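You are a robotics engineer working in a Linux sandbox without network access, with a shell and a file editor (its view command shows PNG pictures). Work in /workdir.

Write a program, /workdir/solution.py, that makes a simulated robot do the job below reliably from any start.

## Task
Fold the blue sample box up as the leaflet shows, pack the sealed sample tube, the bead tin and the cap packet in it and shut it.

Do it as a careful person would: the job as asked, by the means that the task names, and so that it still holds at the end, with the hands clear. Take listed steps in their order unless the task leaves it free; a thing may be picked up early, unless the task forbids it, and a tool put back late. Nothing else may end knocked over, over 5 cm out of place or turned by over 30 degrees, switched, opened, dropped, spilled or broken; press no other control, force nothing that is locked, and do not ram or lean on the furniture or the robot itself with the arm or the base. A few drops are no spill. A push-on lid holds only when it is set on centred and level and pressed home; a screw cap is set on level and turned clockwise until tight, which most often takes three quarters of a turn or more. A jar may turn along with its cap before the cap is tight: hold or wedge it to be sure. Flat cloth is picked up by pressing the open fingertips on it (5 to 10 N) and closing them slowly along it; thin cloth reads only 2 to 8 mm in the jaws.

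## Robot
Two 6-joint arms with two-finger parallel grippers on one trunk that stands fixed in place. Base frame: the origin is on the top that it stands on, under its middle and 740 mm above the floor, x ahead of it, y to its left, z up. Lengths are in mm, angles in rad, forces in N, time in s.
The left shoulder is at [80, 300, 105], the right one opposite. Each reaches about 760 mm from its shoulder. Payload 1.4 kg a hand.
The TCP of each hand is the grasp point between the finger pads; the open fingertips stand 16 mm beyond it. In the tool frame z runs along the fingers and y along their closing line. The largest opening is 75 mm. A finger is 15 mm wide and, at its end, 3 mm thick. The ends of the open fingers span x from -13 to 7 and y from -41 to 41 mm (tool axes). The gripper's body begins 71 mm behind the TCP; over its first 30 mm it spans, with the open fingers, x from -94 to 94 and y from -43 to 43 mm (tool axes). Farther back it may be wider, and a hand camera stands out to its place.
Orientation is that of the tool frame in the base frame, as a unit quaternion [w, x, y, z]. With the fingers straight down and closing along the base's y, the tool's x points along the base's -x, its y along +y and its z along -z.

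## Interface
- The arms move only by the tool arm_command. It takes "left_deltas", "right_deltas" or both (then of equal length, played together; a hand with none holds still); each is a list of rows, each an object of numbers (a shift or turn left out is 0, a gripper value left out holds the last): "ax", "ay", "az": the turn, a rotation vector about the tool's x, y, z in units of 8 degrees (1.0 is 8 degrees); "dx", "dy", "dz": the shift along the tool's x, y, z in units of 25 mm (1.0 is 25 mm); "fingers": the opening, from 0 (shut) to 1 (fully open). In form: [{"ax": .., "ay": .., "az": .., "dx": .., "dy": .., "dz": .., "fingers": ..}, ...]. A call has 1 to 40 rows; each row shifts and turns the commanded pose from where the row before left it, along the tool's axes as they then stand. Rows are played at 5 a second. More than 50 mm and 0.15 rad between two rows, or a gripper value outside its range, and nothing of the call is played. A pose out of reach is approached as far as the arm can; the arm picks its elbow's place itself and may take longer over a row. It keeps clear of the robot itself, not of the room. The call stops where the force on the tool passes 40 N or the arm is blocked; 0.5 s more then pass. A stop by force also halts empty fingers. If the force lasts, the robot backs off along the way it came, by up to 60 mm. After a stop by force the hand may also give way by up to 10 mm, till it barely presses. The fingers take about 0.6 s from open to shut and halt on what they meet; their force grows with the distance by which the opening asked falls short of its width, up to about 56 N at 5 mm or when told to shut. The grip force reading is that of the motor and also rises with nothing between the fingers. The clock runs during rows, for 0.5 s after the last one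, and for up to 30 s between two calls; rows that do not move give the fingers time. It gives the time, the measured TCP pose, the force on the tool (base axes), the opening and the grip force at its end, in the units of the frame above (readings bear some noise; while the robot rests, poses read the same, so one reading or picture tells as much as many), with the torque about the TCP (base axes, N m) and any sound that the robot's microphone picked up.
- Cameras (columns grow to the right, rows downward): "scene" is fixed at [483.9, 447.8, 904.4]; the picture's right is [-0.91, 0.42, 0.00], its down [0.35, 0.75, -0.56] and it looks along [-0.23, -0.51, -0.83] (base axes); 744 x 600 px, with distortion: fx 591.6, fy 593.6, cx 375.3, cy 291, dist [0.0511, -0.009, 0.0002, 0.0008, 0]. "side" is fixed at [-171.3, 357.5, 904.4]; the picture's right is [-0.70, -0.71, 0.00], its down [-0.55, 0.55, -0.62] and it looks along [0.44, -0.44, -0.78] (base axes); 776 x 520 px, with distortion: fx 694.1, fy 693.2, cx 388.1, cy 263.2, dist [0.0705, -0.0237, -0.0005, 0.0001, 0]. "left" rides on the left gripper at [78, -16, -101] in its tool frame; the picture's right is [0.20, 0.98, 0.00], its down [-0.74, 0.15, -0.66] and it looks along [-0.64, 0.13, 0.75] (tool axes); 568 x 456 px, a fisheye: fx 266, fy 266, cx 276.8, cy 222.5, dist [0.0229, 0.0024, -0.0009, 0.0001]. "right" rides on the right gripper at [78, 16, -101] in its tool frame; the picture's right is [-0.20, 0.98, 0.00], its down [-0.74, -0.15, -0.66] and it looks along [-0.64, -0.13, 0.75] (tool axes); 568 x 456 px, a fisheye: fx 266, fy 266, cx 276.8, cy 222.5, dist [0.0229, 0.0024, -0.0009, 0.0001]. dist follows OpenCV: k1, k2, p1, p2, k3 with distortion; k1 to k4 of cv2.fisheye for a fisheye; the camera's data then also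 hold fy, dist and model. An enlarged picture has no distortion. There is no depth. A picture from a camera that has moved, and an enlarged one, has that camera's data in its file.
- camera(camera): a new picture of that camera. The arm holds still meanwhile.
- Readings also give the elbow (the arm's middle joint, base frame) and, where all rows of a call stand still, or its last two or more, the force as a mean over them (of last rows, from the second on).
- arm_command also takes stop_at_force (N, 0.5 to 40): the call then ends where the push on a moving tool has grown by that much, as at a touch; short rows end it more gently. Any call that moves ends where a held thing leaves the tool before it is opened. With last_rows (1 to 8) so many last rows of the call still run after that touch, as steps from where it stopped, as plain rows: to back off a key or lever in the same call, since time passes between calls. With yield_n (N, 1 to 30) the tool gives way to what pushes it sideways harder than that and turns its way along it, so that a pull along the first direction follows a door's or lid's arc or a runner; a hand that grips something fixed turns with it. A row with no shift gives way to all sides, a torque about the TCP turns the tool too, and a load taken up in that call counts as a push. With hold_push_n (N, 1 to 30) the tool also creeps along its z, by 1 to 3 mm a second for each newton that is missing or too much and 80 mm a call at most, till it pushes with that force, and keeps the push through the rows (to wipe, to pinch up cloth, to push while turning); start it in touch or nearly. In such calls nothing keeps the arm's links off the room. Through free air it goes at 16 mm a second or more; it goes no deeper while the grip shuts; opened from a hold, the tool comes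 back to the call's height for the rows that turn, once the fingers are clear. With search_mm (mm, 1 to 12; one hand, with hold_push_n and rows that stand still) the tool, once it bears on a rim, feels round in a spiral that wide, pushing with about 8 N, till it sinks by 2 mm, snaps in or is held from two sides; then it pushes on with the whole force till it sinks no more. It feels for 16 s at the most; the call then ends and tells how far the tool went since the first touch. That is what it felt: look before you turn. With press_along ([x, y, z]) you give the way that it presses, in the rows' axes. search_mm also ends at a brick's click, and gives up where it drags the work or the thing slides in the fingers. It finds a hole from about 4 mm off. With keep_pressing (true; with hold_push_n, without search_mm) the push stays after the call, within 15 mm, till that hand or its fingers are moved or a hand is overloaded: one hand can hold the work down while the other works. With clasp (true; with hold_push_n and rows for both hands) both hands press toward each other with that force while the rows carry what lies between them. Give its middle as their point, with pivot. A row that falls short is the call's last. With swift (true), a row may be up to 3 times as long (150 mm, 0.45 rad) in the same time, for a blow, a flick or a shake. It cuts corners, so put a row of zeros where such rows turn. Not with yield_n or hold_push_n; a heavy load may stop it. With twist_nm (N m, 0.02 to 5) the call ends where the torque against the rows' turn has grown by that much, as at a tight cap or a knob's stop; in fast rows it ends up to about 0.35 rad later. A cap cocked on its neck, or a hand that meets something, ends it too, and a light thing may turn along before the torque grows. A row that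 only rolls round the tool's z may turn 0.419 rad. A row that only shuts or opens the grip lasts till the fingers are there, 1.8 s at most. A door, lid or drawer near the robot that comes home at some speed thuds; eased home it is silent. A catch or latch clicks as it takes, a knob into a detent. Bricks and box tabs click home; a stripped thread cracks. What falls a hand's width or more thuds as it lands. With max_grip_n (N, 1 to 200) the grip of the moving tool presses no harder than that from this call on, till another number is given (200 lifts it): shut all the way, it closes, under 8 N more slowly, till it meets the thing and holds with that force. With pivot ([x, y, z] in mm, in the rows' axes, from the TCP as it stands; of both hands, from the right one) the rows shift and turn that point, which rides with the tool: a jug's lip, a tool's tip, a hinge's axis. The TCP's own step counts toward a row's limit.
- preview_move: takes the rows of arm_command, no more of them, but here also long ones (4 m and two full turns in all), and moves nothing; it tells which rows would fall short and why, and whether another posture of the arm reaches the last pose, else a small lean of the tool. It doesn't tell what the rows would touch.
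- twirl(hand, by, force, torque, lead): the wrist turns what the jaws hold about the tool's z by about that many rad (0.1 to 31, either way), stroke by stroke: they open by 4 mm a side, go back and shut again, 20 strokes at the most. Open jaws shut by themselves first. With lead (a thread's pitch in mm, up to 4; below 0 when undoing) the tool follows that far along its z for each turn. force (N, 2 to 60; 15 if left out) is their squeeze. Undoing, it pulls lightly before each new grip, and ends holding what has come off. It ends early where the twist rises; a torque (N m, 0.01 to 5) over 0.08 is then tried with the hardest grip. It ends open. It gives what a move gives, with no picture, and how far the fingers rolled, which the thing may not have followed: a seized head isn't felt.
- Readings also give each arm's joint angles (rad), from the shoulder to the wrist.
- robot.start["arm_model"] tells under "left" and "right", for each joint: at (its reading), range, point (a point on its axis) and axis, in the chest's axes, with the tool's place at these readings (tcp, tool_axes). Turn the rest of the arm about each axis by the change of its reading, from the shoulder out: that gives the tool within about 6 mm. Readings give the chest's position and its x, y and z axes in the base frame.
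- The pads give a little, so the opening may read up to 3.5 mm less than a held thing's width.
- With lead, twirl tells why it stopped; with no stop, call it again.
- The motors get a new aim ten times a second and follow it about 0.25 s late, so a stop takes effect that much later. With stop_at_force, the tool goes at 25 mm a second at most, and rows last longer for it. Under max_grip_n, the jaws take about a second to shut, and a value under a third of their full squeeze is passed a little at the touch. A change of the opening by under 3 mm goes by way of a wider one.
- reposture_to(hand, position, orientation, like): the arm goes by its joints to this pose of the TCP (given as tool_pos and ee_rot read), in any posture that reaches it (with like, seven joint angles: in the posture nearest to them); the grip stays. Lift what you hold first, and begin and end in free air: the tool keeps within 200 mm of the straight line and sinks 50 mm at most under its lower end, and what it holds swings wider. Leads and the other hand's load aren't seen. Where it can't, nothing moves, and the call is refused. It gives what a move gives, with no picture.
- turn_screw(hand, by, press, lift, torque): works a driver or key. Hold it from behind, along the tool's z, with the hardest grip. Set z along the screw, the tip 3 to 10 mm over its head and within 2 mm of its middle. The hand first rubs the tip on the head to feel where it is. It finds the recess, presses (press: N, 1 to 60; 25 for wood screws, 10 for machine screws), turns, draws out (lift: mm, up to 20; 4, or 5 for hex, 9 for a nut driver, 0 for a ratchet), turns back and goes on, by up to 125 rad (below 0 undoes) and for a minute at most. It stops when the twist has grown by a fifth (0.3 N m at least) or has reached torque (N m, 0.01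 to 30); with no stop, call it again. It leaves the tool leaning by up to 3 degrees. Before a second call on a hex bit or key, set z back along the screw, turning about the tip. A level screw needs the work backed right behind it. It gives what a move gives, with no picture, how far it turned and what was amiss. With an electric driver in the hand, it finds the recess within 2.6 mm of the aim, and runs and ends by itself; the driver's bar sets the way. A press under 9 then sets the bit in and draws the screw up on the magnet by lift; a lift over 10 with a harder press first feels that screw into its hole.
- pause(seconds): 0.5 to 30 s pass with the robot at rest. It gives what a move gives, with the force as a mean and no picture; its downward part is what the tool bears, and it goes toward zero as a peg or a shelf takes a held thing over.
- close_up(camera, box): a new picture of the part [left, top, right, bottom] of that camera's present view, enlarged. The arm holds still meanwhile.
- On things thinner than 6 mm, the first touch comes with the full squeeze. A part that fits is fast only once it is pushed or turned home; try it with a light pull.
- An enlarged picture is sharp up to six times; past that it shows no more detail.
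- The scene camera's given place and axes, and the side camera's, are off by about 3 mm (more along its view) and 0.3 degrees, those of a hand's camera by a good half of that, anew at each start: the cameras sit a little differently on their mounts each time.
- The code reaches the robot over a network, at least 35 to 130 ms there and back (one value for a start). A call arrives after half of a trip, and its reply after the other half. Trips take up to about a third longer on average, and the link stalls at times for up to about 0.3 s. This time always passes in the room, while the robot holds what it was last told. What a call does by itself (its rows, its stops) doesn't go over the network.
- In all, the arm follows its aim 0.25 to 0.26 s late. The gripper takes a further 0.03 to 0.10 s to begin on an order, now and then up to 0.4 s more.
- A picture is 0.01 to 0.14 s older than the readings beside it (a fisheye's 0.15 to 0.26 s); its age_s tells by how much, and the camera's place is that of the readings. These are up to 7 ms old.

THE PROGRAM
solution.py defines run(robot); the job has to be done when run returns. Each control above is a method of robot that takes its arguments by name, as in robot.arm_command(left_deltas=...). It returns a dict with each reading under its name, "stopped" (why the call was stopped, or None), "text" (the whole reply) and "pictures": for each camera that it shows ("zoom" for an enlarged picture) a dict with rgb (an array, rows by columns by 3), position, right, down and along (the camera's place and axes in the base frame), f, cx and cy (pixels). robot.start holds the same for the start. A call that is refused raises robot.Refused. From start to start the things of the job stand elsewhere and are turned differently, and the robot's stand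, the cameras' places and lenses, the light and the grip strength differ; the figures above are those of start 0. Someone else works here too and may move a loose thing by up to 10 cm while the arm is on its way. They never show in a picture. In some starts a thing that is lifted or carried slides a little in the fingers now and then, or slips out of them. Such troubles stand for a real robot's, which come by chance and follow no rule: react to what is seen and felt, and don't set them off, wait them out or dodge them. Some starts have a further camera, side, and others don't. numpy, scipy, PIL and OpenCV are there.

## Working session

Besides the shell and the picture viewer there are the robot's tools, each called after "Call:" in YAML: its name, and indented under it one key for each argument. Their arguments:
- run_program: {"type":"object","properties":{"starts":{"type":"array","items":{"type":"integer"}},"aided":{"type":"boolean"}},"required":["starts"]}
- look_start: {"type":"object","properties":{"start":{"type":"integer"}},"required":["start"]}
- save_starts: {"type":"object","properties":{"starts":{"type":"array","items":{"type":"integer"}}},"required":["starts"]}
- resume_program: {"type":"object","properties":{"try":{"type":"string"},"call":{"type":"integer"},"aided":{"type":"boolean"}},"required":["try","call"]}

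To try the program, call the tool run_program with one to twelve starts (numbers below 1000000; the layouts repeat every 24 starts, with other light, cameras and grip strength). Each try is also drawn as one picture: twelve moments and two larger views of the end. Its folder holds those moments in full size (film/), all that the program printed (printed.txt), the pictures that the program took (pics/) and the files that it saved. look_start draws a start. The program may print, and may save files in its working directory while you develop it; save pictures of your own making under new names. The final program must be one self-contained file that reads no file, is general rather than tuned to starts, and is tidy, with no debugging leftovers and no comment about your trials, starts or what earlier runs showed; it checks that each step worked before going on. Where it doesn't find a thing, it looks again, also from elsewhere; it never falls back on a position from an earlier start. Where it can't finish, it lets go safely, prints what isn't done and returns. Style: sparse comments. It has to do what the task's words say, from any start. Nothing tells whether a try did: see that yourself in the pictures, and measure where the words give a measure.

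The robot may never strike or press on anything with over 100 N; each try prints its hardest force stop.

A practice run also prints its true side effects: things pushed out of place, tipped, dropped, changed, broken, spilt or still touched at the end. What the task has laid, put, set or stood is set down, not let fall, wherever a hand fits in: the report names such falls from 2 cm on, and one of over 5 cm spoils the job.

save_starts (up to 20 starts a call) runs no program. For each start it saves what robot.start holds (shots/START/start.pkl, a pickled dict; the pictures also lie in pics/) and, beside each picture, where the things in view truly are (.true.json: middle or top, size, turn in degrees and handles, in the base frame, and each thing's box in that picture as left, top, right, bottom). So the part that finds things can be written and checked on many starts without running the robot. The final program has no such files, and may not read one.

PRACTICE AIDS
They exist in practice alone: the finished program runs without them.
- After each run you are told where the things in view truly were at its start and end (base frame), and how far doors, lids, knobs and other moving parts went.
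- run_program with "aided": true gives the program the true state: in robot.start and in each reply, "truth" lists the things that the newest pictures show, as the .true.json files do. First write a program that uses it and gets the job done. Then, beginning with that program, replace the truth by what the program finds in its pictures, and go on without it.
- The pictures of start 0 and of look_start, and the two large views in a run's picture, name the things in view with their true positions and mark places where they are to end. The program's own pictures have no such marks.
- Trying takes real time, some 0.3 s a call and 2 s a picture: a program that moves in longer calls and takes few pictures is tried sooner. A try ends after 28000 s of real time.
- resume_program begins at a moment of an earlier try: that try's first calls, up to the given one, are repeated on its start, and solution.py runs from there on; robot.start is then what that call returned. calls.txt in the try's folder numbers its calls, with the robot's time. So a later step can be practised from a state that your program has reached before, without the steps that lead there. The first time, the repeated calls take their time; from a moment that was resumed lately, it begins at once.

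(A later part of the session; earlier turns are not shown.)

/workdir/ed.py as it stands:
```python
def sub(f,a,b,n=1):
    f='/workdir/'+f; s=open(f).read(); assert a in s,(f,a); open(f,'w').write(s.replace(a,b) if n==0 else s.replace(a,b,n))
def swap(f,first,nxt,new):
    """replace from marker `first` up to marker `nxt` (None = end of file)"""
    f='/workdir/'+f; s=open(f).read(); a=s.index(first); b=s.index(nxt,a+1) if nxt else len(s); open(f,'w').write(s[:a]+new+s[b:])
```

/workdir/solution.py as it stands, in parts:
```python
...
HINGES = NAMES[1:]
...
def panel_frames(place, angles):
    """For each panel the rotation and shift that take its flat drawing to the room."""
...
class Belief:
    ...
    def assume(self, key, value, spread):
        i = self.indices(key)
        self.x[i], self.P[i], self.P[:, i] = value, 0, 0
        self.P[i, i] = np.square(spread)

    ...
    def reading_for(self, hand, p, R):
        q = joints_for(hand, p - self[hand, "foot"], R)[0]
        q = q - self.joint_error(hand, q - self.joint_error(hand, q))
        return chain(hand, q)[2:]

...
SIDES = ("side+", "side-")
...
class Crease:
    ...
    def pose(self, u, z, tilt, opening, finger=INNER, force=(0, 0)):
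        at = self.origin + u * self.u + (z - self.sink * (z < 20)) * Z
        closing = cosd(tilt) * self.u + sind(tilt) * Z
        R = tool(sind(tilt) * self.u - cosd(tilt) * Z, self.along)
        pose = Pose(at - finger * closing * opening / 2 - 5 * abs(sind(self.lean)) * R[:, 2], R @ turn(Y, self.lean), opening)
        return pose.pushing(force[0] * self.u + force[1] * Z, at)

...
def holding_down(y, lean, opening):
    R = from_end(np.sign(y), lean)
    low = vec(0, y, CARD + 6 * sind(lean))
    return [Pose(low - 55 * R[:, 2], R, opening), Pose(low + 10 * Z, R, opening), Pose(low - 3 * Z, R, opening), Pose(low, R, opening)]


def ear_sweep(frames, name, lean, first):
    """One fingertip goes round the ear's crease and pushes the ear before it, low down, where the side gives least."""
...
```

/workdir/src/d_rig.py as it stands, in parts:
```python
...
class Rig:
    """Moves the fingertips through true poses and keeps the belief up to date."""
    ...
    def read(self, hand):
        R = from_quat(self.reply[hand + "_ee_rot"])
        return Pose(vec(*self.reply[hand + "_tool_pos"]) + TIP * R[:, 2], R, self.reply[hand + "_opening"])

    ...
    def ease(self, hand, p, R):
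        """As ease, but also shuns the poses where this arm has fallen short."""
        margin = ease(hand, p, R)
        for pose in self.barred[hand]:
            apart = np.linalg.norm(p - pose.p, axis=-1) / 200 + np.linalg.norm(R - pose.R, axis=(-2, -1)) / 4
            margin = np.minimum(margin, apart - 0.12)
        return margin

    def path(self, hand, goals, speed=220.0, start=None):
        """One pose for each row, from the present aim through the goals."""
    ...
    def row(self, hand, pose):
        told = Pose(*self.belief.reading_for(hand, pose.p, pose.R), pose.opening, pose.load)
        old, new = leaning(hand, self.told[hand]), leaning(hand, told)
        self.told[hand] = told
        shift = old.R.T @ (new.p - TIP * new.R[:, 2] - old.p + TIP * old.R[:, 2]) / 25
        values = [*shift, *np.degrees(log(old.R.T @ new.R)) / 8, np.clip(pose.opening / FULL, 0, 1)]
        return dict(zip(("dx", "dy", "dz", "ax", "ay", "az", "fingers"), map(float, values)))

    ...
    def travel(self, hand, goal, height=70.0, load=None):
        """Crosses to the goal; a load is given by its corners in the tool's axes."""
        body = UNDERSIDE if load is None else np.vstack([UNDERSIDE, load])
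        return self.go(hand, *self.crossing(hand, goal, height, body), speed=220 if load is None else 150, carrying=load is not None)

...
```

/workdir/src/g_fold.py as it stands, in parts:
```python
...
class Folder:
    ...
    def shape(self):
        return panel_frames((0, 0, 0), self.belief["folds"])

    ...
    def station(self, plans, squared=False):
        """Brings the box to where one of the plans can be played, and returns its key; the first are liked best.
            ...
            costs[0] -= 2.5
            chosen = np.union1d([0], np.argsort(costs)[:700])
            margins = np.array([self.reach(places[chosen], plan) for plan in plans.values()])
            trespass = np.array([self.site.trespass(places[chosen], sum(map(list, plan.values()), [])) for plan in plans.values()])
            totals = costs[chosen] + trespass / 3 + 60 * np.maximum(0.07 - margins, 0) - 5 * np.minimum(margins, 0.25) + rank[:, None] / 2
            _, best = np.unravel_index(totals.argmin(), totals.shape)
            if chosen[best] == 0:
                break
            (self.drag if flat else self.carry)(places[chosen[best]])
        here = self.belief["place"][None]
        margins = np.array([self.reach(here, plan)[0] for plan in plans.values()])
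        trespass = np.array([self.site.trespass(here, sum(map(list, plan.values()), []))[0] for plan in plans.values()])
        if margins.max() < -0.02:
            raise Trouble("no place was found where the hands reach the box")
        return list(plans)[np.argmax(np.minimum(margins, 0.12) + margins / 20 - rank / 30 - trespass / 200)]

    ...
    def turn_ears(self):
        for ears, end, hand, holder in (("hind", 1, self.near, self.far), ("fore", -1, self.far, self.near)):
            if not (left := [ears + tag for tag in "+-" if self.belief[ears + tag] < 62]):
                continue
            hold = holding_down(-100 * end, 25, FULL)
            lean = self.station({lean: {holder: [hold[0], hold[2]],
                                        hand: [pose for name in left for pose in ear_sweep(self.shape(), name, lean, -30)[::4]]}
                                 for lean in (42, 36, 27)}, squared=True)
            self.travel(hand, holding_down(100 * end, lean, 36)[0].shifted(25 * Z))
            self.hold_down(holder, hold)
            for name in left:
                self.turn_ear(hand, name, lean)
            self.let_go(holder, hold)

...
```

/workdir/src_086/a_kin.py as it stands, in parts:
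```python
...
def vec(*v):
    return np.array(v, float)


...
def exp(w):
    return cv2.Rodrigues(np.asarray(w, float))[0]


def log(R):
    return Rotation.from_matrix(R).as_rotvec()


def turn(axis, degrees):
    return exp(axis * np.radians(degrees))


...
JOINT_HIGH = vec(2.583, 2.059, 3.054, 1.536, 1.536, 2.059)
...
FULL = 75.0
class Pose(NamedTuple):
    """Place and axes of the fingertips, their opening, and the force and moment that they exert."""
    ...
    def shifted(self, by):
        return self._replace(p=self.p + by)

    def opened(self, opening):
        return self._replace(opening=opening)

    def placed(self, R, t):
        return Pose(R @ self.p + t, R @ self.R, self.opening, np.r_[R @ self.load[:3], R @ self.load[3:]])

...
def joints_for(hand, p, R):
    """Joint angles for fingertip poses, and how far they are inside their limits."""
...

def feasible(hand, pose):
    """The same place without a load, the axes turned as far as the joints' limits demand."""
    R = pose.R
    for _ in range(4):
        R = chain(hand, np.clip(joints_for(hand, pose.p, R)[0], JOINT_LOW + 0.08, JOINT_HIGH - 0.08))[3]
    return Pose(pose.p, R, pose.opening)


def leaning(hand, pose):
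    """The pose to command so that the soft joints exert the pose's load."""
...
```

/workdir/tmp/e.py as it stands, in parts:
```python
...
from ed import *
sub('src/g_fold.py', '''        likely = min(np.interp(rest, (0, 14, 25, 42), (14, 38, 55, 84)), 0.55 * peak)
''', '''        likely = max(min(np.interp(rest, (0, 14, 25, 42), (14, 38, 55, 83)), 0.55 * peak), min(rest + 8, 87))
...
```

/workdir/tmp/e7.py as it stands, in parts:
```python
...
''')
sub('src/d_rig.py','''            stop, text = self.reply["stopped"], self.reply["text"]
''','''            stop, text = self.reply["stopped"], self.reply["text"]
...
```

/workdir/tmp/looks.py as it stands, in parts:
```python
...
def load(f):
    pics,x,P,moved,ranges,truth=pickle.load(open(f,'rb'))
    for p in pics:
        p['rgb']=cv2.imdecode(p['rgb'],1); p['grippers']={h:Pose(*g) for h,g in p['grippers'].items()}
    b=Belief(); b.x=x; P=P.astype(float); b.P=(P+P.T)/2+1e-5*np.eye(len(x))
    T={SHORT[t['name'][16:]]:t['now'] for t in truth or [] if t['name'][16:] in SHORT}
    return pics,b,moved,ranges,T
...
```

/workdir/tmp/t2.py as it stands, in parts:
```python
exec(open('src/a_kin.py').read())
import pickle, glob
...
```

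```bash
cd /workdir; cat src/f_strokes.py; cat ed.py; cat build.sh; cat exp/g1.py; nproc
```

```text
# ---------------------------------------------------------------- strokes, as poses in the box's frame

INNER, OUTER, MIDDLE = 1, -1, 0
LENGTH = {"side": 42.3, "wing": 34.3, "flap": 32.5, "rim": 46.8, "front": 44.7}
PRESS = 20.0
SIDES = ("side+", "side-")
WINGS = ("wing+", "wing-")


class Crease:
    """A section through a crease: u runs from it into the parent panel, which lies flat, and z up.

    A tilt above zero points the fingers the way of u. The inner finger is the one over the parent.
    """

    def __init__(self, name, at, flip, lean=0):
        _, pivot, axis, _ = PANELS[name]
        self.name, self.along, self.u = name, flip * axis, np.cross(axis, Z)
        self.origin = vec(*pivot, 0) + at * self.along + 186 * Y * name.startswith("wing")
        self.length, self.lean = LENGTH.get(name.rstrip("+-")), lean
        self.press, self.sink = PRESS, 0.0

    def pose(self, u, z, tilt, opening, finger=INNER, force=(0, 0)):
        at = self.origin + u * self.u + (z - self.sink * (z < 20)) * Z
        closing = cosd(tilt) * self.u + sind(tilt) * Z
        R = tool(sind(tilt) * self.u - cosd(tilt) * Z, self.along)
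        pose = Pose(at - finger * closing * opening / 2 - 5 * abs(sind(self.lean)) * R[:, 2], R @ turn(Y, self.lean), opening)
        return pose.pushing(force[0] * self.u + force[1] * Z, at)

    def edge(self, angle):
        return vec(-self.length * cosd(angle) - CARD / 2 * sind(angle),
                   CARD / 2 + self.length * sind(angle) - CARD / 2 * cosd(angle))

    def stance(self, rest, overhang=0):
        """Where the inner finger stands so that the open outer one clears the panel's edge."""
        return min(FULL - 6 + self.edge(rest)[0] - overhang, 32 if self.name == "rim" else self.length + 3)

    def tilt(self, pose):
        return np.degrees(np.arcsin(pose.R[:, 2] @ self.u))

    def land(self, u):
        """The fingertips touch before the arm leans on them, so that they stay where they land."""
        return [self.pose(u, z, 2.6, FULL) for z in (14, 4, -1, -1)] + [self.pose(u, CARD, 2.6, FULL, force=(0, 4 - self.press))]

    def seat(self, u, rest):
        """The fingers meet the panel's edge, the outer one firmly on the table."""
        return self.pose(u, CARD, 4.2, u - self.edge(rest)[0] - 1, force=(0, 2 - self.press))

    def lever(self, u, rest, peak):
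        """The fingers squeeze the panel's edge toward the parent and lever it up, so that it does not slide on them."""
        poses, depth = [], self.edge(rest)[1] + 0.3
        for angle in np.arange(rest, min(peak, 100), 3):
            du, dz = vec(u, CARD) - self.edge(angle)
            tilt = np.degrees(np.arctan2(dz, du) + np.arcsin(depth / np.hypot(du, dz)))
            pose = self.pose(u, CARD, tilt, du * cosd(tilt) + dz * sind(tilt) - 2, force=(0, tilt / 6 - self.press))
            if angle + tilt < 46 or not poses:
                poses[:] = [poses[0] + [pose] if poses else [pose]]
            elif len(poses) == 1 or len(poses[-1]) == 3:
                poses.append([pose])
            else:
                poses[-1].append(pose)
            if tilt < -31.5:
                break
        return poses

    def carry(self, u, first, first_tilt, peak):
        """The outer finger pushes the raised panel over and presses it toward the parent."""
        poses = []
        for angle in np.linspace(first, peak, 2 + int((peak - first) / 6)):
            du, dz = vec(u, CARD) - self.edge(angle)
            tilt = np.degrees(np.arctan2(dz + 0.45 * self.length * sind(angle), du - 0.45 * self.length * cosd(angle)))
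            tilt = max(tilt, -33, first_tilt - 0.62 * (angle - first))
            if angle + tilt < 90:
                opening = du * cosd(tilt) + dz * sind(tilt)
            else:
                opening = (u * sind(angle) + CARD / 2 * (1 + cosd(angle))) / sind(angle + tilt)
            more = np.clip((angle - 95) / 45, 0, 1) * vec(6, -8) * (1 if self.name in SIDES else 0.5)
            poses.append(self.pose(u, CARD, tilt, opening - 2, force=more - (0, self.press - 4)))
        return poses

    def leave(self, u, last):
        """The fingers open no faster than the arm can follow, or the inner one would drag the box."""
        tilt = self.tilt(last)
        openings = np.linspace(last.opening, FULL, 2 + int((FULL - last.opening) / 7))
        return [self.pose(u, CARD, tilt, opening, force=(0, -10)) for opening in openings] + [
            self.pose(u, CARD, tilt * 0.7, FULL, force=(0, -9)), self.pose(u, 4, tilt * 0.6, FULL),
            self.pose(u, 12, tilt / 2, FULL), self.pose(u, 55, 0, FULL)]


def from_end(end, lean):
    """Axes of a hand that leans in over the front (-1) or back (1) end of the box, its camera outward."""
    return tool((0, -end * sind(lean), -cosd(lean)), end * Y)


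def holding_down(y, lean, opening):
    R = from_end(np.sign(y), lean)
    low = vec(0, y, CARD + 6 * sind(lean))
    return [Pose(low - 55 * R[:, 2], R, opening), Pose(low + 10 * Z, R, opening), Pose(low - 3 * Z, R, opening), Pose(low, R, opening)]


def ear_sweep(frames, name, lean, first):
    """One fingertip goes round the ear's crease and pushes the ear before it, low down, where the side gives least."""
    end, side = np.sign(PANELS[name][1][1]), int(name[-1] + "1")
    radius, peak = (36, 165) if end > 0 else (41, 146)
    height, opening = 12.0, 36
    finger = np.array([(x, y, -h) for h in range(0, 45, 2) for x in (6, -5 - h) for y in (0, 2 + 0.21 * h)])
    side_R, side_t = frames[PANELS[name][0]]
    poses = []
    for angle in np.linspace(first, peak, 2 + int((peak - first) / 9)):
        roll = turn(Y, side * np.interp(angle, (40, 100), (14, 0)))
        R, outward = roll @ from_end(end, lean), side * roll[:, 0]
        points = finger * (1, np.sign(R[:, 1] @ outward), 1) @ R.T
        F = side_R @ turn(PANELS[name][2], angle)
        inward, along = F[:, 2], end * F[:, 1]
        touch = side_R @ vec(side * (80 + height), end * 65.7, CARD / 2) + side_t + radius * along
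        touch = vec(touch[0] - side * np.interp(angle, (0, 25, 55, 100), (0, 11, 9, 0)), touch[1], height)
        depth = np.where(points[:, 2] < 41 - height, points @ inward, -99)
        weights = np.exp((depth - depth.max()) / 2.5)
        tip = touch - (depth.max() + CARD / 2) * inward - weights @ (points @ along) / weights.sum() * along
        tip = vec(tip[0], tip[1] if angle > 15 else end * (68 + radius), height)
        poses.append(Pose(tip - outward * opening / 2, R, opening))
    return poses


def front_curl(crease, rest):
    """A fingertip gets under the front panels, stands them up, lays the inner wall on the ears and draws it back down.

    That creases the rim alone, and so deeply that it later lies flat on the ears.
    """
    first, up = max(0, rest - 16), []
    for a in np.linspace(first, 90, 2 + int((90 - first) / 8)):
        radius = np.interp(a, (0, 35), (80, 59))
        up.append(crease.pose(-radius * cosd(a), max(3.5 + radius * sind(a), 5.2), np.interp(a, (0, 45, 90), (53, 38, 33)), 45, OUTER,
                              3 * (a > first) * vec(sind(a), cosd(a))))
    start = [up[0].shifted(-(20 if first < 10 else 40) * crease.u + lift * Z) for lift in (45, 0)]
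    up += [crease.pose(u, z, 33, 45, OUTER, force)
           for u, z, force in ((8, 61, (6, -2)), (15, 59, (3, -6)), (19, 54, (0, -9)), (20, 48, (-3, -11)), (20, 48, (-3, -11)))]
    down = []
    for front, rim in ((80, 92), (70, 96), (60, 99), (50, 103), (40, 109), (30, 116), (20, 124), (12, 132)):
        slope = front + rim
        at = 43.2 * vec(-cosd(front), sind(front)) + 21 * vec(-cosd(slope), sind(slope)) + (-sind(slope), 1.5 - cosd(slope))
        down.append(crease.pose(*at, 33, 45, OUTER, (np.interp(front, (12, 55), (3, -5)), np.interp(front, (30, 60), (-7, -10)))))
    away = [crease.pose(u, z, 33, 45, OUTER) for u, z in ((-38, 30), (-55, 36), (-70, 50), (-80, 90))]
    return start, up, down, away


def front_roll(crease, rest):
    """The outer finger gets under the front wall and raises it; the inner one rolls the rest over the ears and home."""
    up = []
    for angle in np.linspace(rest - 10, 92, 2 + int((102 - rest) / 6)):
        slope = max(angle, 55)
        u, z = crease.edge(angle) + 14 * vec(cosd(slope), -sind(slope))
        up.append(crease.pose(u, max(z, 5.5), 35, FULL, OUTER, 4.5 * (angle > rest) * vec(sind(slope), cosd(slope))))
    start = [up[0].shifted(-32 * crease.u + lift * Z) for lift in (50, 0)]
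    over = [crease.pose(-CARD / 2, z, tilt, opening, OUTER, (5, 0))
            for z, tilt, opening in ((29, 42, FULL), (29, 52, FULL), (29, 59, FULL), (29, 59, 64), (29, 59, 53))]
    # the tabs drag on the floor at the last, and jam unless the finger's face pushes the wall's very end
    for u, z, tilt, down in ((26, 65, 53, 2), (27, 56, 44, 4), (29, 47, 32, 6), (30, 40, 23, 7), (30, 34, 16, 8), (29, 28, 10, 7),
                             (27, 22, 5, 5), (26, 16, 2, 3), (26, 10, 0, 1), (26, 6, 0, 0), (24, 5.5, 0, 0), (21, 5.5, 0, 0),
                             (17, 5.5, 0, 0), (12, 5.5, 0, 0)):
        over += [crease.pose(u, z, tilt, (u + CARD / 2) / cosd(tilt), INNER, (3, -down))] * (1 + (20 < z < 45))
    return start, up, over, crease.pose(3.35, 8, 0, 0, MIDDLE)


def along_lid(*angles, last):
    """A point on the back wall, the lid or the flap, in the back crease's section; and the way that its panel faces in."""
    slopes = np.cumsum(angles)
    lengths = vec(*(43, 128)[:len(angles) - 1], last)
    return vec(-lengths @ cosd(slopes), CARD / 2 + lengths @ sind(slopes)), vec(sind(slopes[-1]), cosd(slopes[-1]))


def back_lift(crease, flap):
    """The fingers tip the lid up by its flap, then go in under it and push the back wall upright."""
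    def held(angle):
        return crease.pose(*along_lid(0.8 * angle, 0.3 * angle, flap, last=12)[0], 90 - flap - angle, 0, MIDDLE)

    def beside(pose):
        return [pose.opened(30), pose.shifted(-45 * pose.R[:, 2]).opened(30)]

    tip = beside(held(0))[::-1] + [held(a) for a in (0, 0, 0, 0, 14, 28, 40) + (44,) * 12 + (24,)] + beside(held(24))
    push = [crease.pose(u, z, 50, 0, MIDDLE, (force, 0)) for u, z, force in (
        (-215, 90, 0), (-215, 40, 0), (-195, 9, 0), (-140, 10, 0), (-122, 36, 0), (-98, 48, 1), (-76, 60, 1), (-62, 70, 1),
        (-50, 74, 1), (-45, 55, 1), (-39, 36, 1), (-29, 22, 2), (-19, 28, 3), (-10, 33, 4), (-2, 34, 7), (-2, 34, 7))]
    return tip, push, [crease.pose(u, z, 50, 0, MIDDLE) for u, z in ((-25, 26), (-80, 30), (-130, 60))]


def lid_strokes(back, front, wall, lid):
    """Speeds, and pairs of poses for the hand behind the box and the hand before it.

    The first pushes the lid over and then holds it, one finger backing the wall. The second steadies the box,
    bends the flap in with its upper finger while the lower one rides on the front wall, and presses the lid down.
    """
    def push(wall, lid, gap, force):
        at, inward = along_lid(wall, lid, last=np.interp(wall + lid, (45, 80), (72, 52)))
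        return back.pose(*at - (gap + CARD / 2) * inward, 52, 58, INNER, force * inward)

    def hold(lid, force=0):
        return back.pose(-CARD / 2, 34, np.interp(lid, (45, 70, 90), (54, 31, 13)), 58, OUTER, (force, -2.5))

    def before(gap, z, opening, *force):
        return front.pose(-CARD / 2 - gap, z, 68, opening, OUTER, force or (0, 0))

    def above(z, force=0):
        return front.pose(22, z, 40, 0, MIDDLE, (0, -force))

    start = push(max(wall - 5, 40 - lid), lid, 17, 0)
    over = [push(wall, lid, 0, 0), push((wall + 90) / 2, lid + 4, 0, 1.5), push(90, max(lid + 8, 26), 0, 3),
            push(90, max(lid + 8, 45), 0, 3), hold(max(lid + 8, 55), 4), hold(69, 4)]
    clear = hold(70).shifted(-4 * back.u)
    return [
        (120, [(start.shifted(-70 * back.u), before(35, 55, 0)), (start, before(12, 35, 0))]),
        (60, [(pose, before(0, 35, 0, force, 0)) for pose, force in zip(over, (0, 1.5, 3, 3, 4, 4))] + [(hold(69), before(1, 35, 0))]),
        (120, [(hold(69), before(*at)) for at in ((45, 35, 0), (45, 68, 36), (8, 68, 36))]),
        (30, [(hold(69), before(8, 50, 36)), (hold(71, 1), before(8, 34, 36, 0, -2)), *[(hold(71, 13), before(0, 33, 36, 13, 0))] * 2,
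              (hold(80, 11), before(0, 17, 36, 11, -6)), (hold(83), before(2, 17, 36))]),
        (120, [(hold(83), pose) for pose in (before(25, 25, 36), before(25, 85, 0), above(80))]),
        (40, [(hold(82), above(62)), (hold(82), above(48, 2)), *[(hold(80, 5), above(45, 1.5))] * 10, (clear, above(45, 1.5))]),
        (100, [(clear.shifted(-36 * back.u + 40 * Z), pose) for pose in (above(45, 1.5), above(55), above(115))])]
def sub(f,a,b,n=1):
    f='/workdir/'+f; s=open(f).read(); assert a in s,(f,a); open(f,'w').write(s.replace(a,b) if n==0 else s.replace(a,b,n))
def swap(f,first,nxt,new):
    """replace from marker `first` up to marker `nxt` (None = end of file)"""
    f='/workdir/'+f; s=open(f).read(); a=s.index(first); b=s.index(nxt,a+1) if nxt else len(s); open(f,'w').write(s[:a]+new+s[b:])
#!/bin/bash
# usage: build.sh exp/file.py   (development build)
cd /workdir; cat src/[a-y]_*.py dev.py $1 > solution.py; python3 -m py_compile solution.py
def run(robot):
    job = begin(robot); LIMIT[0] = 2
    try: steps(job, "survey", "raise_sides", "turn_ears")
    except RuntimeError: return
2
```

```bash
cd /workdir; grep -n "def true_chain" -A42 src/c_belief.py
```

```text
52:    def true_chain(self, hand, p, R):
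53-        q = joints_for(hand, p, R)[0]
54-        points, axes, p, R = chain(hand, q + self.joint_error(hand, q))
55-        return points + self[hand, "foot"], axes, p + self[hand, "foot"], R
56-
57-    def reading_for(self, hand, p, R):
58-        q = joints_for(hand, p - self[hand, "foot"], R)[0]
59-        q = q - self.joint_error(hand, q - self.joint_error(hand, q))
60-        return chain(hand, q)[2:]
61-
62-    def frames(self):
63-        return panel_frames(self["place"], self["folds"])
64-
65-    def camera(self, pic):
66-        """The camera's true place and axes, and how each error moves it: (state index, point, turn, shift)."""
67-        name, none = pic["camera"], np.zeros(3)
68-        eye, axes = given_pose(pic)
69-        if name not in SIGN:
70-            e, i = self[name], self.indices(name)
71-            eye = eye + e[:3]
72-            motions = [(i[k], eye, none, d) for k, d in enumerate(np.eye(3))]
73-            motions += [(i[3 + k], eye, np.radians(d), none) for k, d in enumerate(np.eye(3))]
74-            return eye, exp(np.radians(e[3:])) @ axes, motions
75-        R = axes @ MOUNT_AXES[name].T
76-        p, R, motions = self.arm(name, eye - R @ MOUNT_AT[name], R)
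77-        e, i = self[name, "mount"], self.indices((name, "mount"))
78-        eye = p + R @ (MOUNT_AT[name] + e[:3])
79-        motions += [(i[k], eye, none, R[:, k]) for k in range(3)]
80-        motions += [(i[3 + k], eye, np.radians(R[:, k]), none) for k in range(3)]
81-        return eye, R @ exp(np.radians(e[3:])) @ MOUNT_AXES[name], motions
82-
83-    def arm(self, hand, p, R):
84-        """The true pose for a reading, and how each error moves it."""
85-        torque = weight_torques(hand, joints_for(hand, p, R)[0])
86-        points, axes, p, R = self.true_chain(hand, p, R)
87-        motions = [(j, p, np.zeros(3), d) for j, d in zip(self.indices((hand, "foot")), np.eye(3))]
88-        for key, gain in (("zero", np.ones(6)), ("play", np.ones(6)), ("sag", torque)):
89-            motions += [(j, points[k], np.radians(axes[k]) * gain[k], np.zeros(3))
90-                        for k, j in enumerate(self.indices((hand, key)))]
91-        return p, R, motions
92-
93-    def view(self, pic):
94-        return (pic, *self.camera(pic)[:2])
```

```bash
cd /workdir; python3 - <<'E'
from ed import *
sub('src/a_kin.py','def feasible(hand, pose):','def feasible(hand, pose, spare=0.08):')
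sub('src/a_kin.py','JOINT_LOW + 0.08, JOINT_HIGH - 0.08','JOINT_LOW + spare, JOINT_HIGH - spare')
sub('src/d_rig.py','''        old, new = leaning(hand, self.told[hand])''','''        # a wrist at its limit gives up a few degrees, and the fingertips keep their place
        give = log(told.R.T @ feasible(hand, told, 0.02).R)
        told = told._replace(R=told.R @ exp(give / max(1, np.linalg.norm(give) / 0.14)))
        old, new = leaning(hand, self.told[hand])''')
sub('src/d_rig.py','np.linalg.norm(p - pose.p, axis=-1) / 200','np.linalg.norm((p - pose.p) * (1, 1, 0.3), axis=-1) / 200')
sub('src/g_fold.py','''            (self.drag if flat else self.carry)(places[chosen[best]])
        here =''','''            (self.drag if flat else self.carry)(places[chosen[best]])
        return self.easiest(plans)

    def easiest(self, plans, enough=0.12):
        """The key of the plan that is best played where the box lies."""
        rank = np.linspace(0, 1, len(plans))
        here =''')
sub('src/g_fold.py','np.minimum(margins, 0.12) + margins / 20','np.minimum(margins, enough) + margins / 20')
swap('src/g_fold.py','''            hold = holding_down(-100 * end, 25, FULL)''','''            self.travel(hand, holding_down(100 * end''','''            holds = {tilt: holding_down(-100 * end, tilt, FULL) for tilt in (25, 36)}
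            sweeps = {lean: [pose for name in left for pose in ear_sweep(self.shape(), name, lean, -30)[::4]] for lean in (42, 36, 27)}
            lean, _ = self.station({(lean, tilt): {holder: holds[tilt][::2], hand: sweeps[lean]}
                                    for lean, tilt in product(sweeps, holds)}, squared=True)
            hold = holds[self.easiest({tilt: {holder: poses[::2]} for tilt, poses in holds.items()}, 0.2)]
''')
E
cat src/[a-z]_*.py > solution.py; python3 -m py_compile solution.py; diff <(cat src_086/[a-z]_*.py) solution.py
cat > tmp/r088.py <<'E'
exec(open('/workdir/tmp/lib.py').read())
class Rb:
    start=pickle.load(open(sorted(glob.glob('/workdir/shots/*/start.pkl'))[0],'rb'))
sh=panel_frames((0,0,0),np.array([81. if n in SIDES else 0 for n in HINGES]))
rig=Rig(Rb)
for near,far,place,z in (('left','right',(319,154,0),-4.7),('left','right',(319,154,0),4.7),('right','left',(334,-210,180),4.7),('right','left',(334,-210,180),-4.7)):
    R,t=turn(Z,place[2]),vec(*place[:2],0)
    rig.belief.assume((near,'zero'),[0,0,0,z*.8,0,z],0.1)
    for lean in (42,27):
      for name in ('hind+','hind-'):
        ps=ear_sweep(sh,name,lean,-25); ps=[p.placed(R,t) for p in [ps[0].opened(62).shifted(48*Z)]+ps]
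        rig.told[near]=Pose(*rig.belief.reading_for(near,ps[0].p,ps[0].R),62)
        t0=time.time(); m=[];raw=[];big=0;path=rig.path(near,ps,100)
        for k,p in enumerate(path):
            r=rig.row(near,p); m.append(joints_for(near,*rig.told[near][:2])[1]); raw.append(joints_for(near,*rig.belief.reading_for(near,p.p,p.R))[1])
            if k: big=max(big,np.radians(8*np.linalg.norm([r['ax'],r['ay'],r['az']])))
        print(place,z,lean,name,'raw %.3f clamped %.3f step %.3f  ms/row %.1f'%(min(raw),min(m),big,(time.time()-t0)*1000/len(path)))
    print([(h,float(min(ease(far,p.placed(R,t).p,p.placed(R,t).R) for p in holding_down(-100,h,FULL)[::2]))) for h in (25,36)])
E
python3 tmp/r088.py
```

```text
141c141
< def feasible(hand, pose):
---
> def feasible(hand, pose, spare=0.08):
145c145
<         R = chain(hand, np.clip(joints_for(hand, pose.p, R)[0], JOINT_LOW + 0.08, JOINT_HIGH - 0.08))[3]
---
>         R = chain(hand, np.clip(joints_for(hand, pose.p, R)[0], JOINT_LOW + spare, JOINT_HIGH - spare))[3]
704c704
<             apart = np.linalg.norm(p - pose.p, axis=-1) / 200 + np.linalg.norm(R - pose.R, axis=(-2, -1)) / 4
---
>             apart = np.linalg.norm((p - pose.p) * (1, 1, 0.3), axis=-1) / 200 + np.linalg.norm(R - pose.R, axis=(-2, -1)) / 4
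724a725,727
>         # a wrist at its limit gives up a few degrees, and the fingertips keep their place
>         give = log(told.R.T @ feasible(hand, told, 0.02).R)
>         told = told._replace(R=told.R @ exp(give / max(1, np.linalg.norm(give) / 0.14)))
1434a1438,1442
>         return self.easiest(plans)
> 
>     def easiest(self, plans, enough=0.12):
>         """The key of the plan that is best played where the box lies."""
>         rank = np.linspace(0, 1, len(plans))
1440c1448
<         return list(plans)[np.argmax(np.minimum(margins, 0.12) + margins / 20 - rank / 30 - trespass / 200)]
---
>         return list(plans)[np.argmax(np.minimum(margins, enough) + margins / 20 - rank / 30 - trespass / 200)]
1604,1607c1612,1616
<             hold = holding_down(-100 * end, 25, FULL)
<             lean = self.station({lean: {holder: [hold[0], hold[2]],
<                                         hand: [pose for name in left for pose in ear_sweep(self.shape(), name, lean, -30)[::4]]}
<                                  for lean in (42, 36, 27)}, squared=True)
---
>             holds = {tilt: holding_down(-100 * end, tilt, FULL) for tilt in (25, 36)}
>             sweeps = {lean: [pose for name in left for pose in ear_sweep(self.shape(), name, lean, -30)[::4]] for lean in (42, 36, 27)}
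>             lean, _ = self.station({(lean, tilt): {holder: holds[tilt][::2], hand: sweeps[lean]}
>                                     for lean, tilt in product(sweeps, holds)}, squared=True)
>             hold = holds[self.easiest({tilt: {holder: poses[::2]} for tilt, poses in holds.items()}, 0.2)]
(319, 154, 0) -4.7 42 hind+ raw 0.029 clamped 0.029 step 0.036  ms/row 2.3
(319, 154, 0) -4.7 42 hind- raw -0.048 clamped 0.020 step 0.035  ms/row 2.6
(319, 154, 0) -4.7 27 hind+ raw 0.022 clamped 0.022 step 0.036  ms/row 2.4
(319, 154, 0) -4.7 27 hind- raw 0.374 clamped 0.374 step 0.035  ms/row 2.4
[(25, 0.46450195554680374), (36, 0.5213307237135285)]
(319, 154, 0) 4.7 42 hind+ raw 0.163 clamped 0.163 step 0.036  ms/row 2.4
(319, 154, 0) 4.7 42 hind- raw 0.116 clamped 0.116 step 0.035  ms/row 2.5
(319, 154, 0) 4.7 27 hind+ raw 0.155 clamped 0.155 step 0.036  ms/row 2.5
(319, 154, 0) 4.7 27 hind- raw 0.414 clamped 0.414 step 0.036  ms/row 2.5
[(25, 0.46450195554680374), (36, 0.5213307237135285)]
(334, -210, 180) 4.7 42 hind+ raw -0.400 clamped -0.237 step 0.099  ms/row 2.4
(334, -210, 180) 4.7 42 hind- raw 0.001 clamped 0.028 step 0.085  ms/row 2.4
(334, -210, 180) 4.7 27 hind+ raw -0.013 clamped 0.021 step 0.035  ms/row 2.4
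(334, -210, 180) 4.7 27 hind- raw 0.095 clamped 0.095 step 0.080  ms/row 2.5
[(25, 0.41297771176373677), (36, 0.45976404375567936)]
(334, -210, 180) -4.7 42 hind+ raw -0.236 clamped -0.077 step 0.100  ms/row 2.4
(334, -210, 180) -4.7 42 hind- raw -0.132 clamped 0.021 step 0.085  ms/row 2.5
(334, -210, 180) -4.7 27 hind+ raw 0.151 clamped 0.151 step 0.036  ms/row 2.4
(334, -210, 180) -4.7 27 hind- raw -0.038 clamped 0.027 step 0.053  ms/row 2.4
[(25, 0.41297771176373677), (36, 0.45976404375567936)]
```

```bash
cd /workdir; cp -r src src_088; cp solution.py solution_088.py
```

```text
(no output)
```

Call:
run_program:
  starts: [157,161,163,165,167,169,171,173,176,178,180,183]

```text
start 157: the program ran to its end; ended at 891 s after 460 calls; force stops 2, the hardest at 41 N; side effects: none; picture: runs/088_start157/film.png
truly, at the start (base frame, mm): blue sample box middle [197.0, -170.0, 2.0], turned 104.0 degrees; sealed sample tube middle [194.0, 58.0, 21.0], turned -166.0 degrees; blue sample box inside top [195.0, -171.0, 3.0], turned 104.0 degrees; bead tin middle [213.0, 160.0, 18.0], turned -166.0 degrees; cap packet middle [131.0, 140.0, 18.0], turned -162.0 degrees; blue sample box left front ear middle [312.0, -248.0, 2.0], turned to -0.0 degrees (shut 90.0, open 0.0); blue sample box inner wall middle [333.0, -137.0, 2.0], turned to 0.0 degrees (shut 90.0, open 0.0); blue sample box left side middle [222.0, -270.0, 2.0], turned to 0.0 degrees (shut 90.0, open 0.0); blue sample box wall top middle [309.0, -142.0, 2.0], turned to -0.0 degrees (shut 90.0, open 0.0); blue sample box front wall middle [285.0, -148.0, 2.0], turned to -0.0 degrees (shut 90.0, open 0.0); blue sample box left back ear middle [134.0, -292.0, 2.0], turned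 to 0.0 degrees (shut 90.0, open 0.0); blue sample box right front ear middle [262.0, -48.0, 2.0], turned to -0.0 degrees (shut 90.0, open 0.0); sample board middle [182.0, 106.0, 7.0], turned -166.0 degrees; blue sample box back wall middle [109.0, -192.0, 2.0], turned to -0.0 degrees (shut 90.0, open 0.0); blue sample box right side middle [172.0, -70.0, 2.0], turned to 0.0 degrees (shut 90.0, open 0.0); green wiping cloth middle [242.0, -618.0, 19.0], its own corners [[267.0, -687.0, 1.0], [330.0, -607.0, 19.0], [292.0, -580.0, 19.0], [179.0, -700.0, 1.0]], 28% lying open
truly, at the end (base frame, mm): blue sample box middle [332.0, -81.0, 2.0], turned 177.0 degrees; sealed sample tube middle [331.0, -112.0, 16.0], turned 177.0 degrees; blue sample box inside top [332.0, -82.0, 3.0], turned 177.0 degrees; bead tin middle [361.0, -59.0, 13.0], turned -139.0 degrees; green wiping cloth middle [242.0, -618.0, 19.0], its own corners [[267.0, -687.0, 1.0], [330.0, -607.0, 19.0], [292.0, -580.0, 19.0], [179.0, -700.0, 1.0]], 28% lying open; short black tube middle [111.0, 580.0, 63.0], turned 90.0 degrees; blue sample box back wall middle [329.0, -151.0, 23.0], turned to 87.2 degrees (shut 90.0, open 0.0); blue sample box right back ear middle [272.0, -144.0, 23.0], turned to 89.4 degrees (shut 90.0, open 0.0); blue sample box left back ear middle [386.0, -149.0, 23.0], turned to 89.4 degrees (shut 90.0, open 0.0); short black tube middle [-5.0, 580.0, 63.0], turned 90.0 degrees; blue sample box lid middle [332.0, -88.0, 43.0], turned to 94.1 degrees (shut 90.0, open 0.0); blue sample box right lid wing middle [256.0, -82.0, 27.0], turned to 94.5 degrees (shut 90.0, open 0.0); sample board middle [182.0, 107.0, 7.0], turned -166.0 degrees; yellow wiping cloth middle [8.0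, -614.0, 16.0], its own corners [[98.0, -596.0, 12.0], [63.0, -522.0, 1.0], [-35.0, -532.0, 2.0], [-19.0, -714.0, 1.0]], 36% lying open; blue sample box right side middle [250.0, -77.0, 23.0], turned to 89.3 degrees (shut 90.0, open 0.0); blue sample box left lid wing middle [409.0, -89.0, 27.0], turned to 88.8 degrees (shut 90.0, open 0.0)
truly, parts that move: blue sample box left front ear turns from 90 (shut) to 0 (open) degrees: -0 at the start, -18.8 to 142.9 on the way, 89.5 at the end; blue sample box inner wall turns from 90 (shut) to 0 (open) degrees: 0 at the start, -1.4 to 108.7 on the way, 90.3 at the end; blue sample box left side turns from 90 (shut) to 0 (open) degrees: 0 at the start, 0 to 142.8 on the way, 89.3 at the end; blue sample box wall top turns from 90 (shut) to 0 (open) degrees: -0 at the start, -0 to 100.1 on the way, 88.8 at the end; blue sample box front wall turns from 90 (shut) to 0 (open) degrees: -0 at the start, -0.2 to 93.9 on the way, 89.3 at the end; blue sample box left back ear turns from 90 (shut) to 0 (open) degrees: 0 at the start, -18.7 to 159.8 on the way, 89.4 at the end; blue sample box right front ear turns from 90 (shut) to 0 (open) degrees: -0 at the start, -18.1 to 146.2 on the way, 89.5 at the end; blue sample box back wall turns from 90 (shut) to 0 (open) degrees: -0 at the start, -0.4 to 90.8 on the way, 87.2 at the end

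start 161: the program ran to its end; ended at 888 s after 476 calls; force stops 4, the hardest at 40 N; side effects: none; picture: runs/088_start161/film.png
truly, at the start (base frame, mm): blue sample box middle [221.0, -198.0, 2.0], turned -155.0 degrees; sealed sample tube middle [272.0, 154.0, 21.0], turned -95.0 degrees; blue sample box inside top [222.0, -200.0, 3.0], turned -155.0 degrees; bead tin middle [180.0, 203.0, 18.0], turned -95.0 degrees; cap packet middle [173.0, 120.0, 18.0], turned -91.0 degrees; blue sample box left lid wing middle [381.0, -321.0, 2.0], turned to 0.0 degrees (shut 90.0, open 0.0); blue sample box left back ear middle [352.0, -236.0, 2.0], turned to 0.0 degrees (shut 90.0, open 0.0); blue sample box lid middle [296.0, -358.0, 2.0], turned to 0.0 degrees (shut 90.0, open 0.0); blue sample box back wall middle [260.0, -280.0, 2.0], turned to -0.0 degrees (shut 90.0, open 0.0); blue sample box lid flap middle [331.0, -431.0, 2.0], turned to 0.0 degrees (shut 90.0, open 0.0); blue sample box left side middle [314.0, -154.0, 2.0], turned to 0.0 degrees (shut 90.0, open 0.0); blue sample box right lid wing middle [213.0, -400.0, 2.0], turned to 0.0 degrees (shut 90.0, open 0.0); sample board middle [221.0, 158.0, 7.0], turned -95.0 degrees; blue sample box right back ear middle [166.0, -324.0, 2.0], turned to 0.0 degrees (shut 90.0, open 0.0); blue sample box left front ear middle [275.0, -70.0, 2.0], turned to -0.0 degrees (shut 90.0, open 0.0); blue sample box right side middle [128.0, -242.0, 2.0], turned to 0.0 degrees (shut 90.0, open 0.0)
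truly, at the end (base frame, mm): blue sample box middle [323.0, -108.0, 2.0], turned 175.0 degrees; sealed sample tube middle [314.0, -138.0, 16.0], turned 175.0 degrees; blue sample box inside top [322.0, -110.0, 3.0], turned 175.0 degrees; bead tin middle [354.0, -90.0, 13.0], turned 141.0 degrees; cap packet middle [290.0, -83.0, 13.0], turned -94.0 degrees; short black tube middle [161.0, 530.0, 63.0], turned 90.0 degrees; short silver tube middle [103.0, 530.0, 63.0], turned 90.0 degrees; blue sample box back wall middle [317.0, -178.0, 23.0], turned to 87.2 degrees (shut 90.0, open 0.0); green wiping cloth middle [292.0, -668.0, 19.0], its own corners [[317.0, -737.0, 1.0], [380.0, -657.0, 19.0], [342.0, -630.0, 19.0], [229.0, -750.0, 1.0]], 28% lying open; blue sample box right back ear middle [260.0, -169.0, 23.0], turned to 89.5 degrees (shut 90.0, open 0.0); blue sample box left back ear middle [374.0, -178.0, 23.0], turned to 89.4 degrees (shut 90.0, open 0.0); sample board middle [221.0, 158.0, 7.0], turned -95.0 degrees; blue sample box lid middle [322.0, -115.0, 43.0], turned to 94.1 degrees (shut 90.0, open 0.0); blue sample box right lid wing middle [245.0, -106.0, 27.0], turned to 88.4 degrees (shut 90.0, open 0.0); blue sample box left lid wing middle [397.0, -119.0, 27.0], turned to 95.4 degrees (shut 90.0, open 0.0); filler tool head middle [39.0, 650.0, 249.0], slid to 0.0 (shut 0.0, open 40.0)
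truly, parts that move: blue sample box left lid wing turns from 90 (shut) to 0 (open) degrees: 0 at the start, 0 to 164.7 on the way, 95.4 at the end; blue sample box left back ear turns from 90 (shut) to 0 (open) degrees: 0 at the start, -16.8 to 160.4 on the way, 89.4 at the end; blue sample box lid turns from 90 (shut) to 0 (open) degrees: 0 at the start, -0.2 to 94.1 on the way, 94.1 at the end; blue sample box back wall turns from 90 (shut) to 0 (open) degrees: -0 at the start, -0.4 to 90.6 on the way, 87.2 at the end; blue sample box lid flap turns from 90 (shut) to 0 (open) degrees: 0 at the start, 0 to 98.9 on the way, 85.4 at the end; blue sample box left side turns from 90 (shut) to 0 (open) degrees: 0 at the start, 0 to 142.1 on the way, 89.3 at the end; blue sample box right lid wing turns from 90 (shut) to 0 (open) degrees: 0 at the start, 0 to 153.1 on the way, 88.4 at the end; blue sample box right back ear turns from 90 (shut) to 0 (open) degrees: 0 at the start, -10.8 to 161.2 on the way, 89.5 at the end

start 163: the program ran to its end; ended at 894 s after 482 calls; force stops 1, the hardest at 40 N; side effects: none; picture: runs/088_start163/film.png
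truly, at the start (base frame, mm): blue sample box middle [218.0, -182.0, 2.0], turned 107.0 degrees; sealed sample tube middle [299.0, 171.0, 21.0], turned -85.0 degrees; blue sample box inside top [217.0, -182.0, 3.0], turned 107.0 degrees; bead tin middle [202.0, 205.0, 18.0], turned -85.0 degrees; cap packet middle [209.0, 121.0, 18.0], turned -81.0 degrees; blue sample box left front ear middle [337.0, -253.0, 2.0], turned to -0.0 degrees (shut 90.0, open 0.0); blue sample box left side middle [248.0, -280.0, 2.0], turned to 0.0 degrees (shut 90.0, open 0.0); blue sample box inner wall middle [353.0, -141.0, 2.0], turned to 0.0 degrees (shut 90.0, open 0.0); blue sample box wall top middle [329.0, -148.0, 2.0], turned to -0.0 degrees (shut 90.0, open 0.0); blue sample box front wall middle [305.0, -155.0, 2.0], turned to -0.0 degrees (shut 90.0, open 0.0); sample board middle [250.0, 167.0, 7.0], turned -85.0 degrees; blue sample box left back ear middle [162.0, -306.0, 2.0], turned to 0.0 degrees (shut 90.0, open 0.0); blue sample box right front ear middle [277.0, -56.0, 2.0], turned to -0.0 degrees (shut 90.0, open 0.0); blue sample box back wall middle [131.0, -208.0, 2.0], turned to -0.0 degrees (shut 90.0, open 0.0); blue sample box right side middle [189.0, -83.0, 2.0], turned to 0.0 degrees (shut 90.0, open 0.0); blue sample box left lid wing middle [74.0, -322.0, 2.0], turned to 0.0 degrees (shut 90.0, open 0.0)
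truly, at the end (base frame, mm): blue sample box middle [292.0, -156.0, 2.0], turned 180.0 degrees; sealed sample tube middle [293.0, -192.0, 16.0], turned -180.0 degrees; blue sample box inside top [292.0, -158.0, 3.0], turned 180.0 degrees; bead tin middle [326.0, -133.0, 13.0], turned -85.0 degrees; cap packet middle [260.0, -134.0, 13.0], turned -90.0 degrees; blue sample box back wall middle [292.0, -226.0, 23.0], turned to 87.3 degrees (shut 90.0, open 0.0); green wiping cloth middle [242.0, -618.0, 19.0], its own corners [[267.0, -687.0, 1.0], [330.0, -607.0, 19.0], [292.0, -580.0, 19.0], [179.0, -700.0, 1.0]], 28% lying open; blue sample box left back ear middle [349.0, -222.0, 23.0], turned to 89.5 degrees (shut 90.0, open 0.0); short black tube middle [111.0, 580.0, 63.0], turned 90.0 degrees; blue sample box lid middle [292.0, -163.0, 42.0], turned to 95.3 degrees (shut 90.0, open 0.0); sample board middle [250.0, 167.0, 7.0], turned -85.0 degrees; blue sample box left lid wing middle [368.0, -162.0, 25.0], turned to 94.3 degrees (shut 90.0, open 0.0); short silver tube middle [53.0, 580.0, 63.0], turned 90.0 degrees; blue sample box left side middle [374.0, -156.0, 23.0], turned to 89.6 degrees (shut 90.0, open 0.0); blue sample box right side middle [211.0, -156.0, 23.0], turned to 89.6 degrees (shut 90.0, open 0.0); blue sample box wall top middle [293.0, -90.0, 45.0], turned to 86.8 degrees (shut 90.0, open 0.0)
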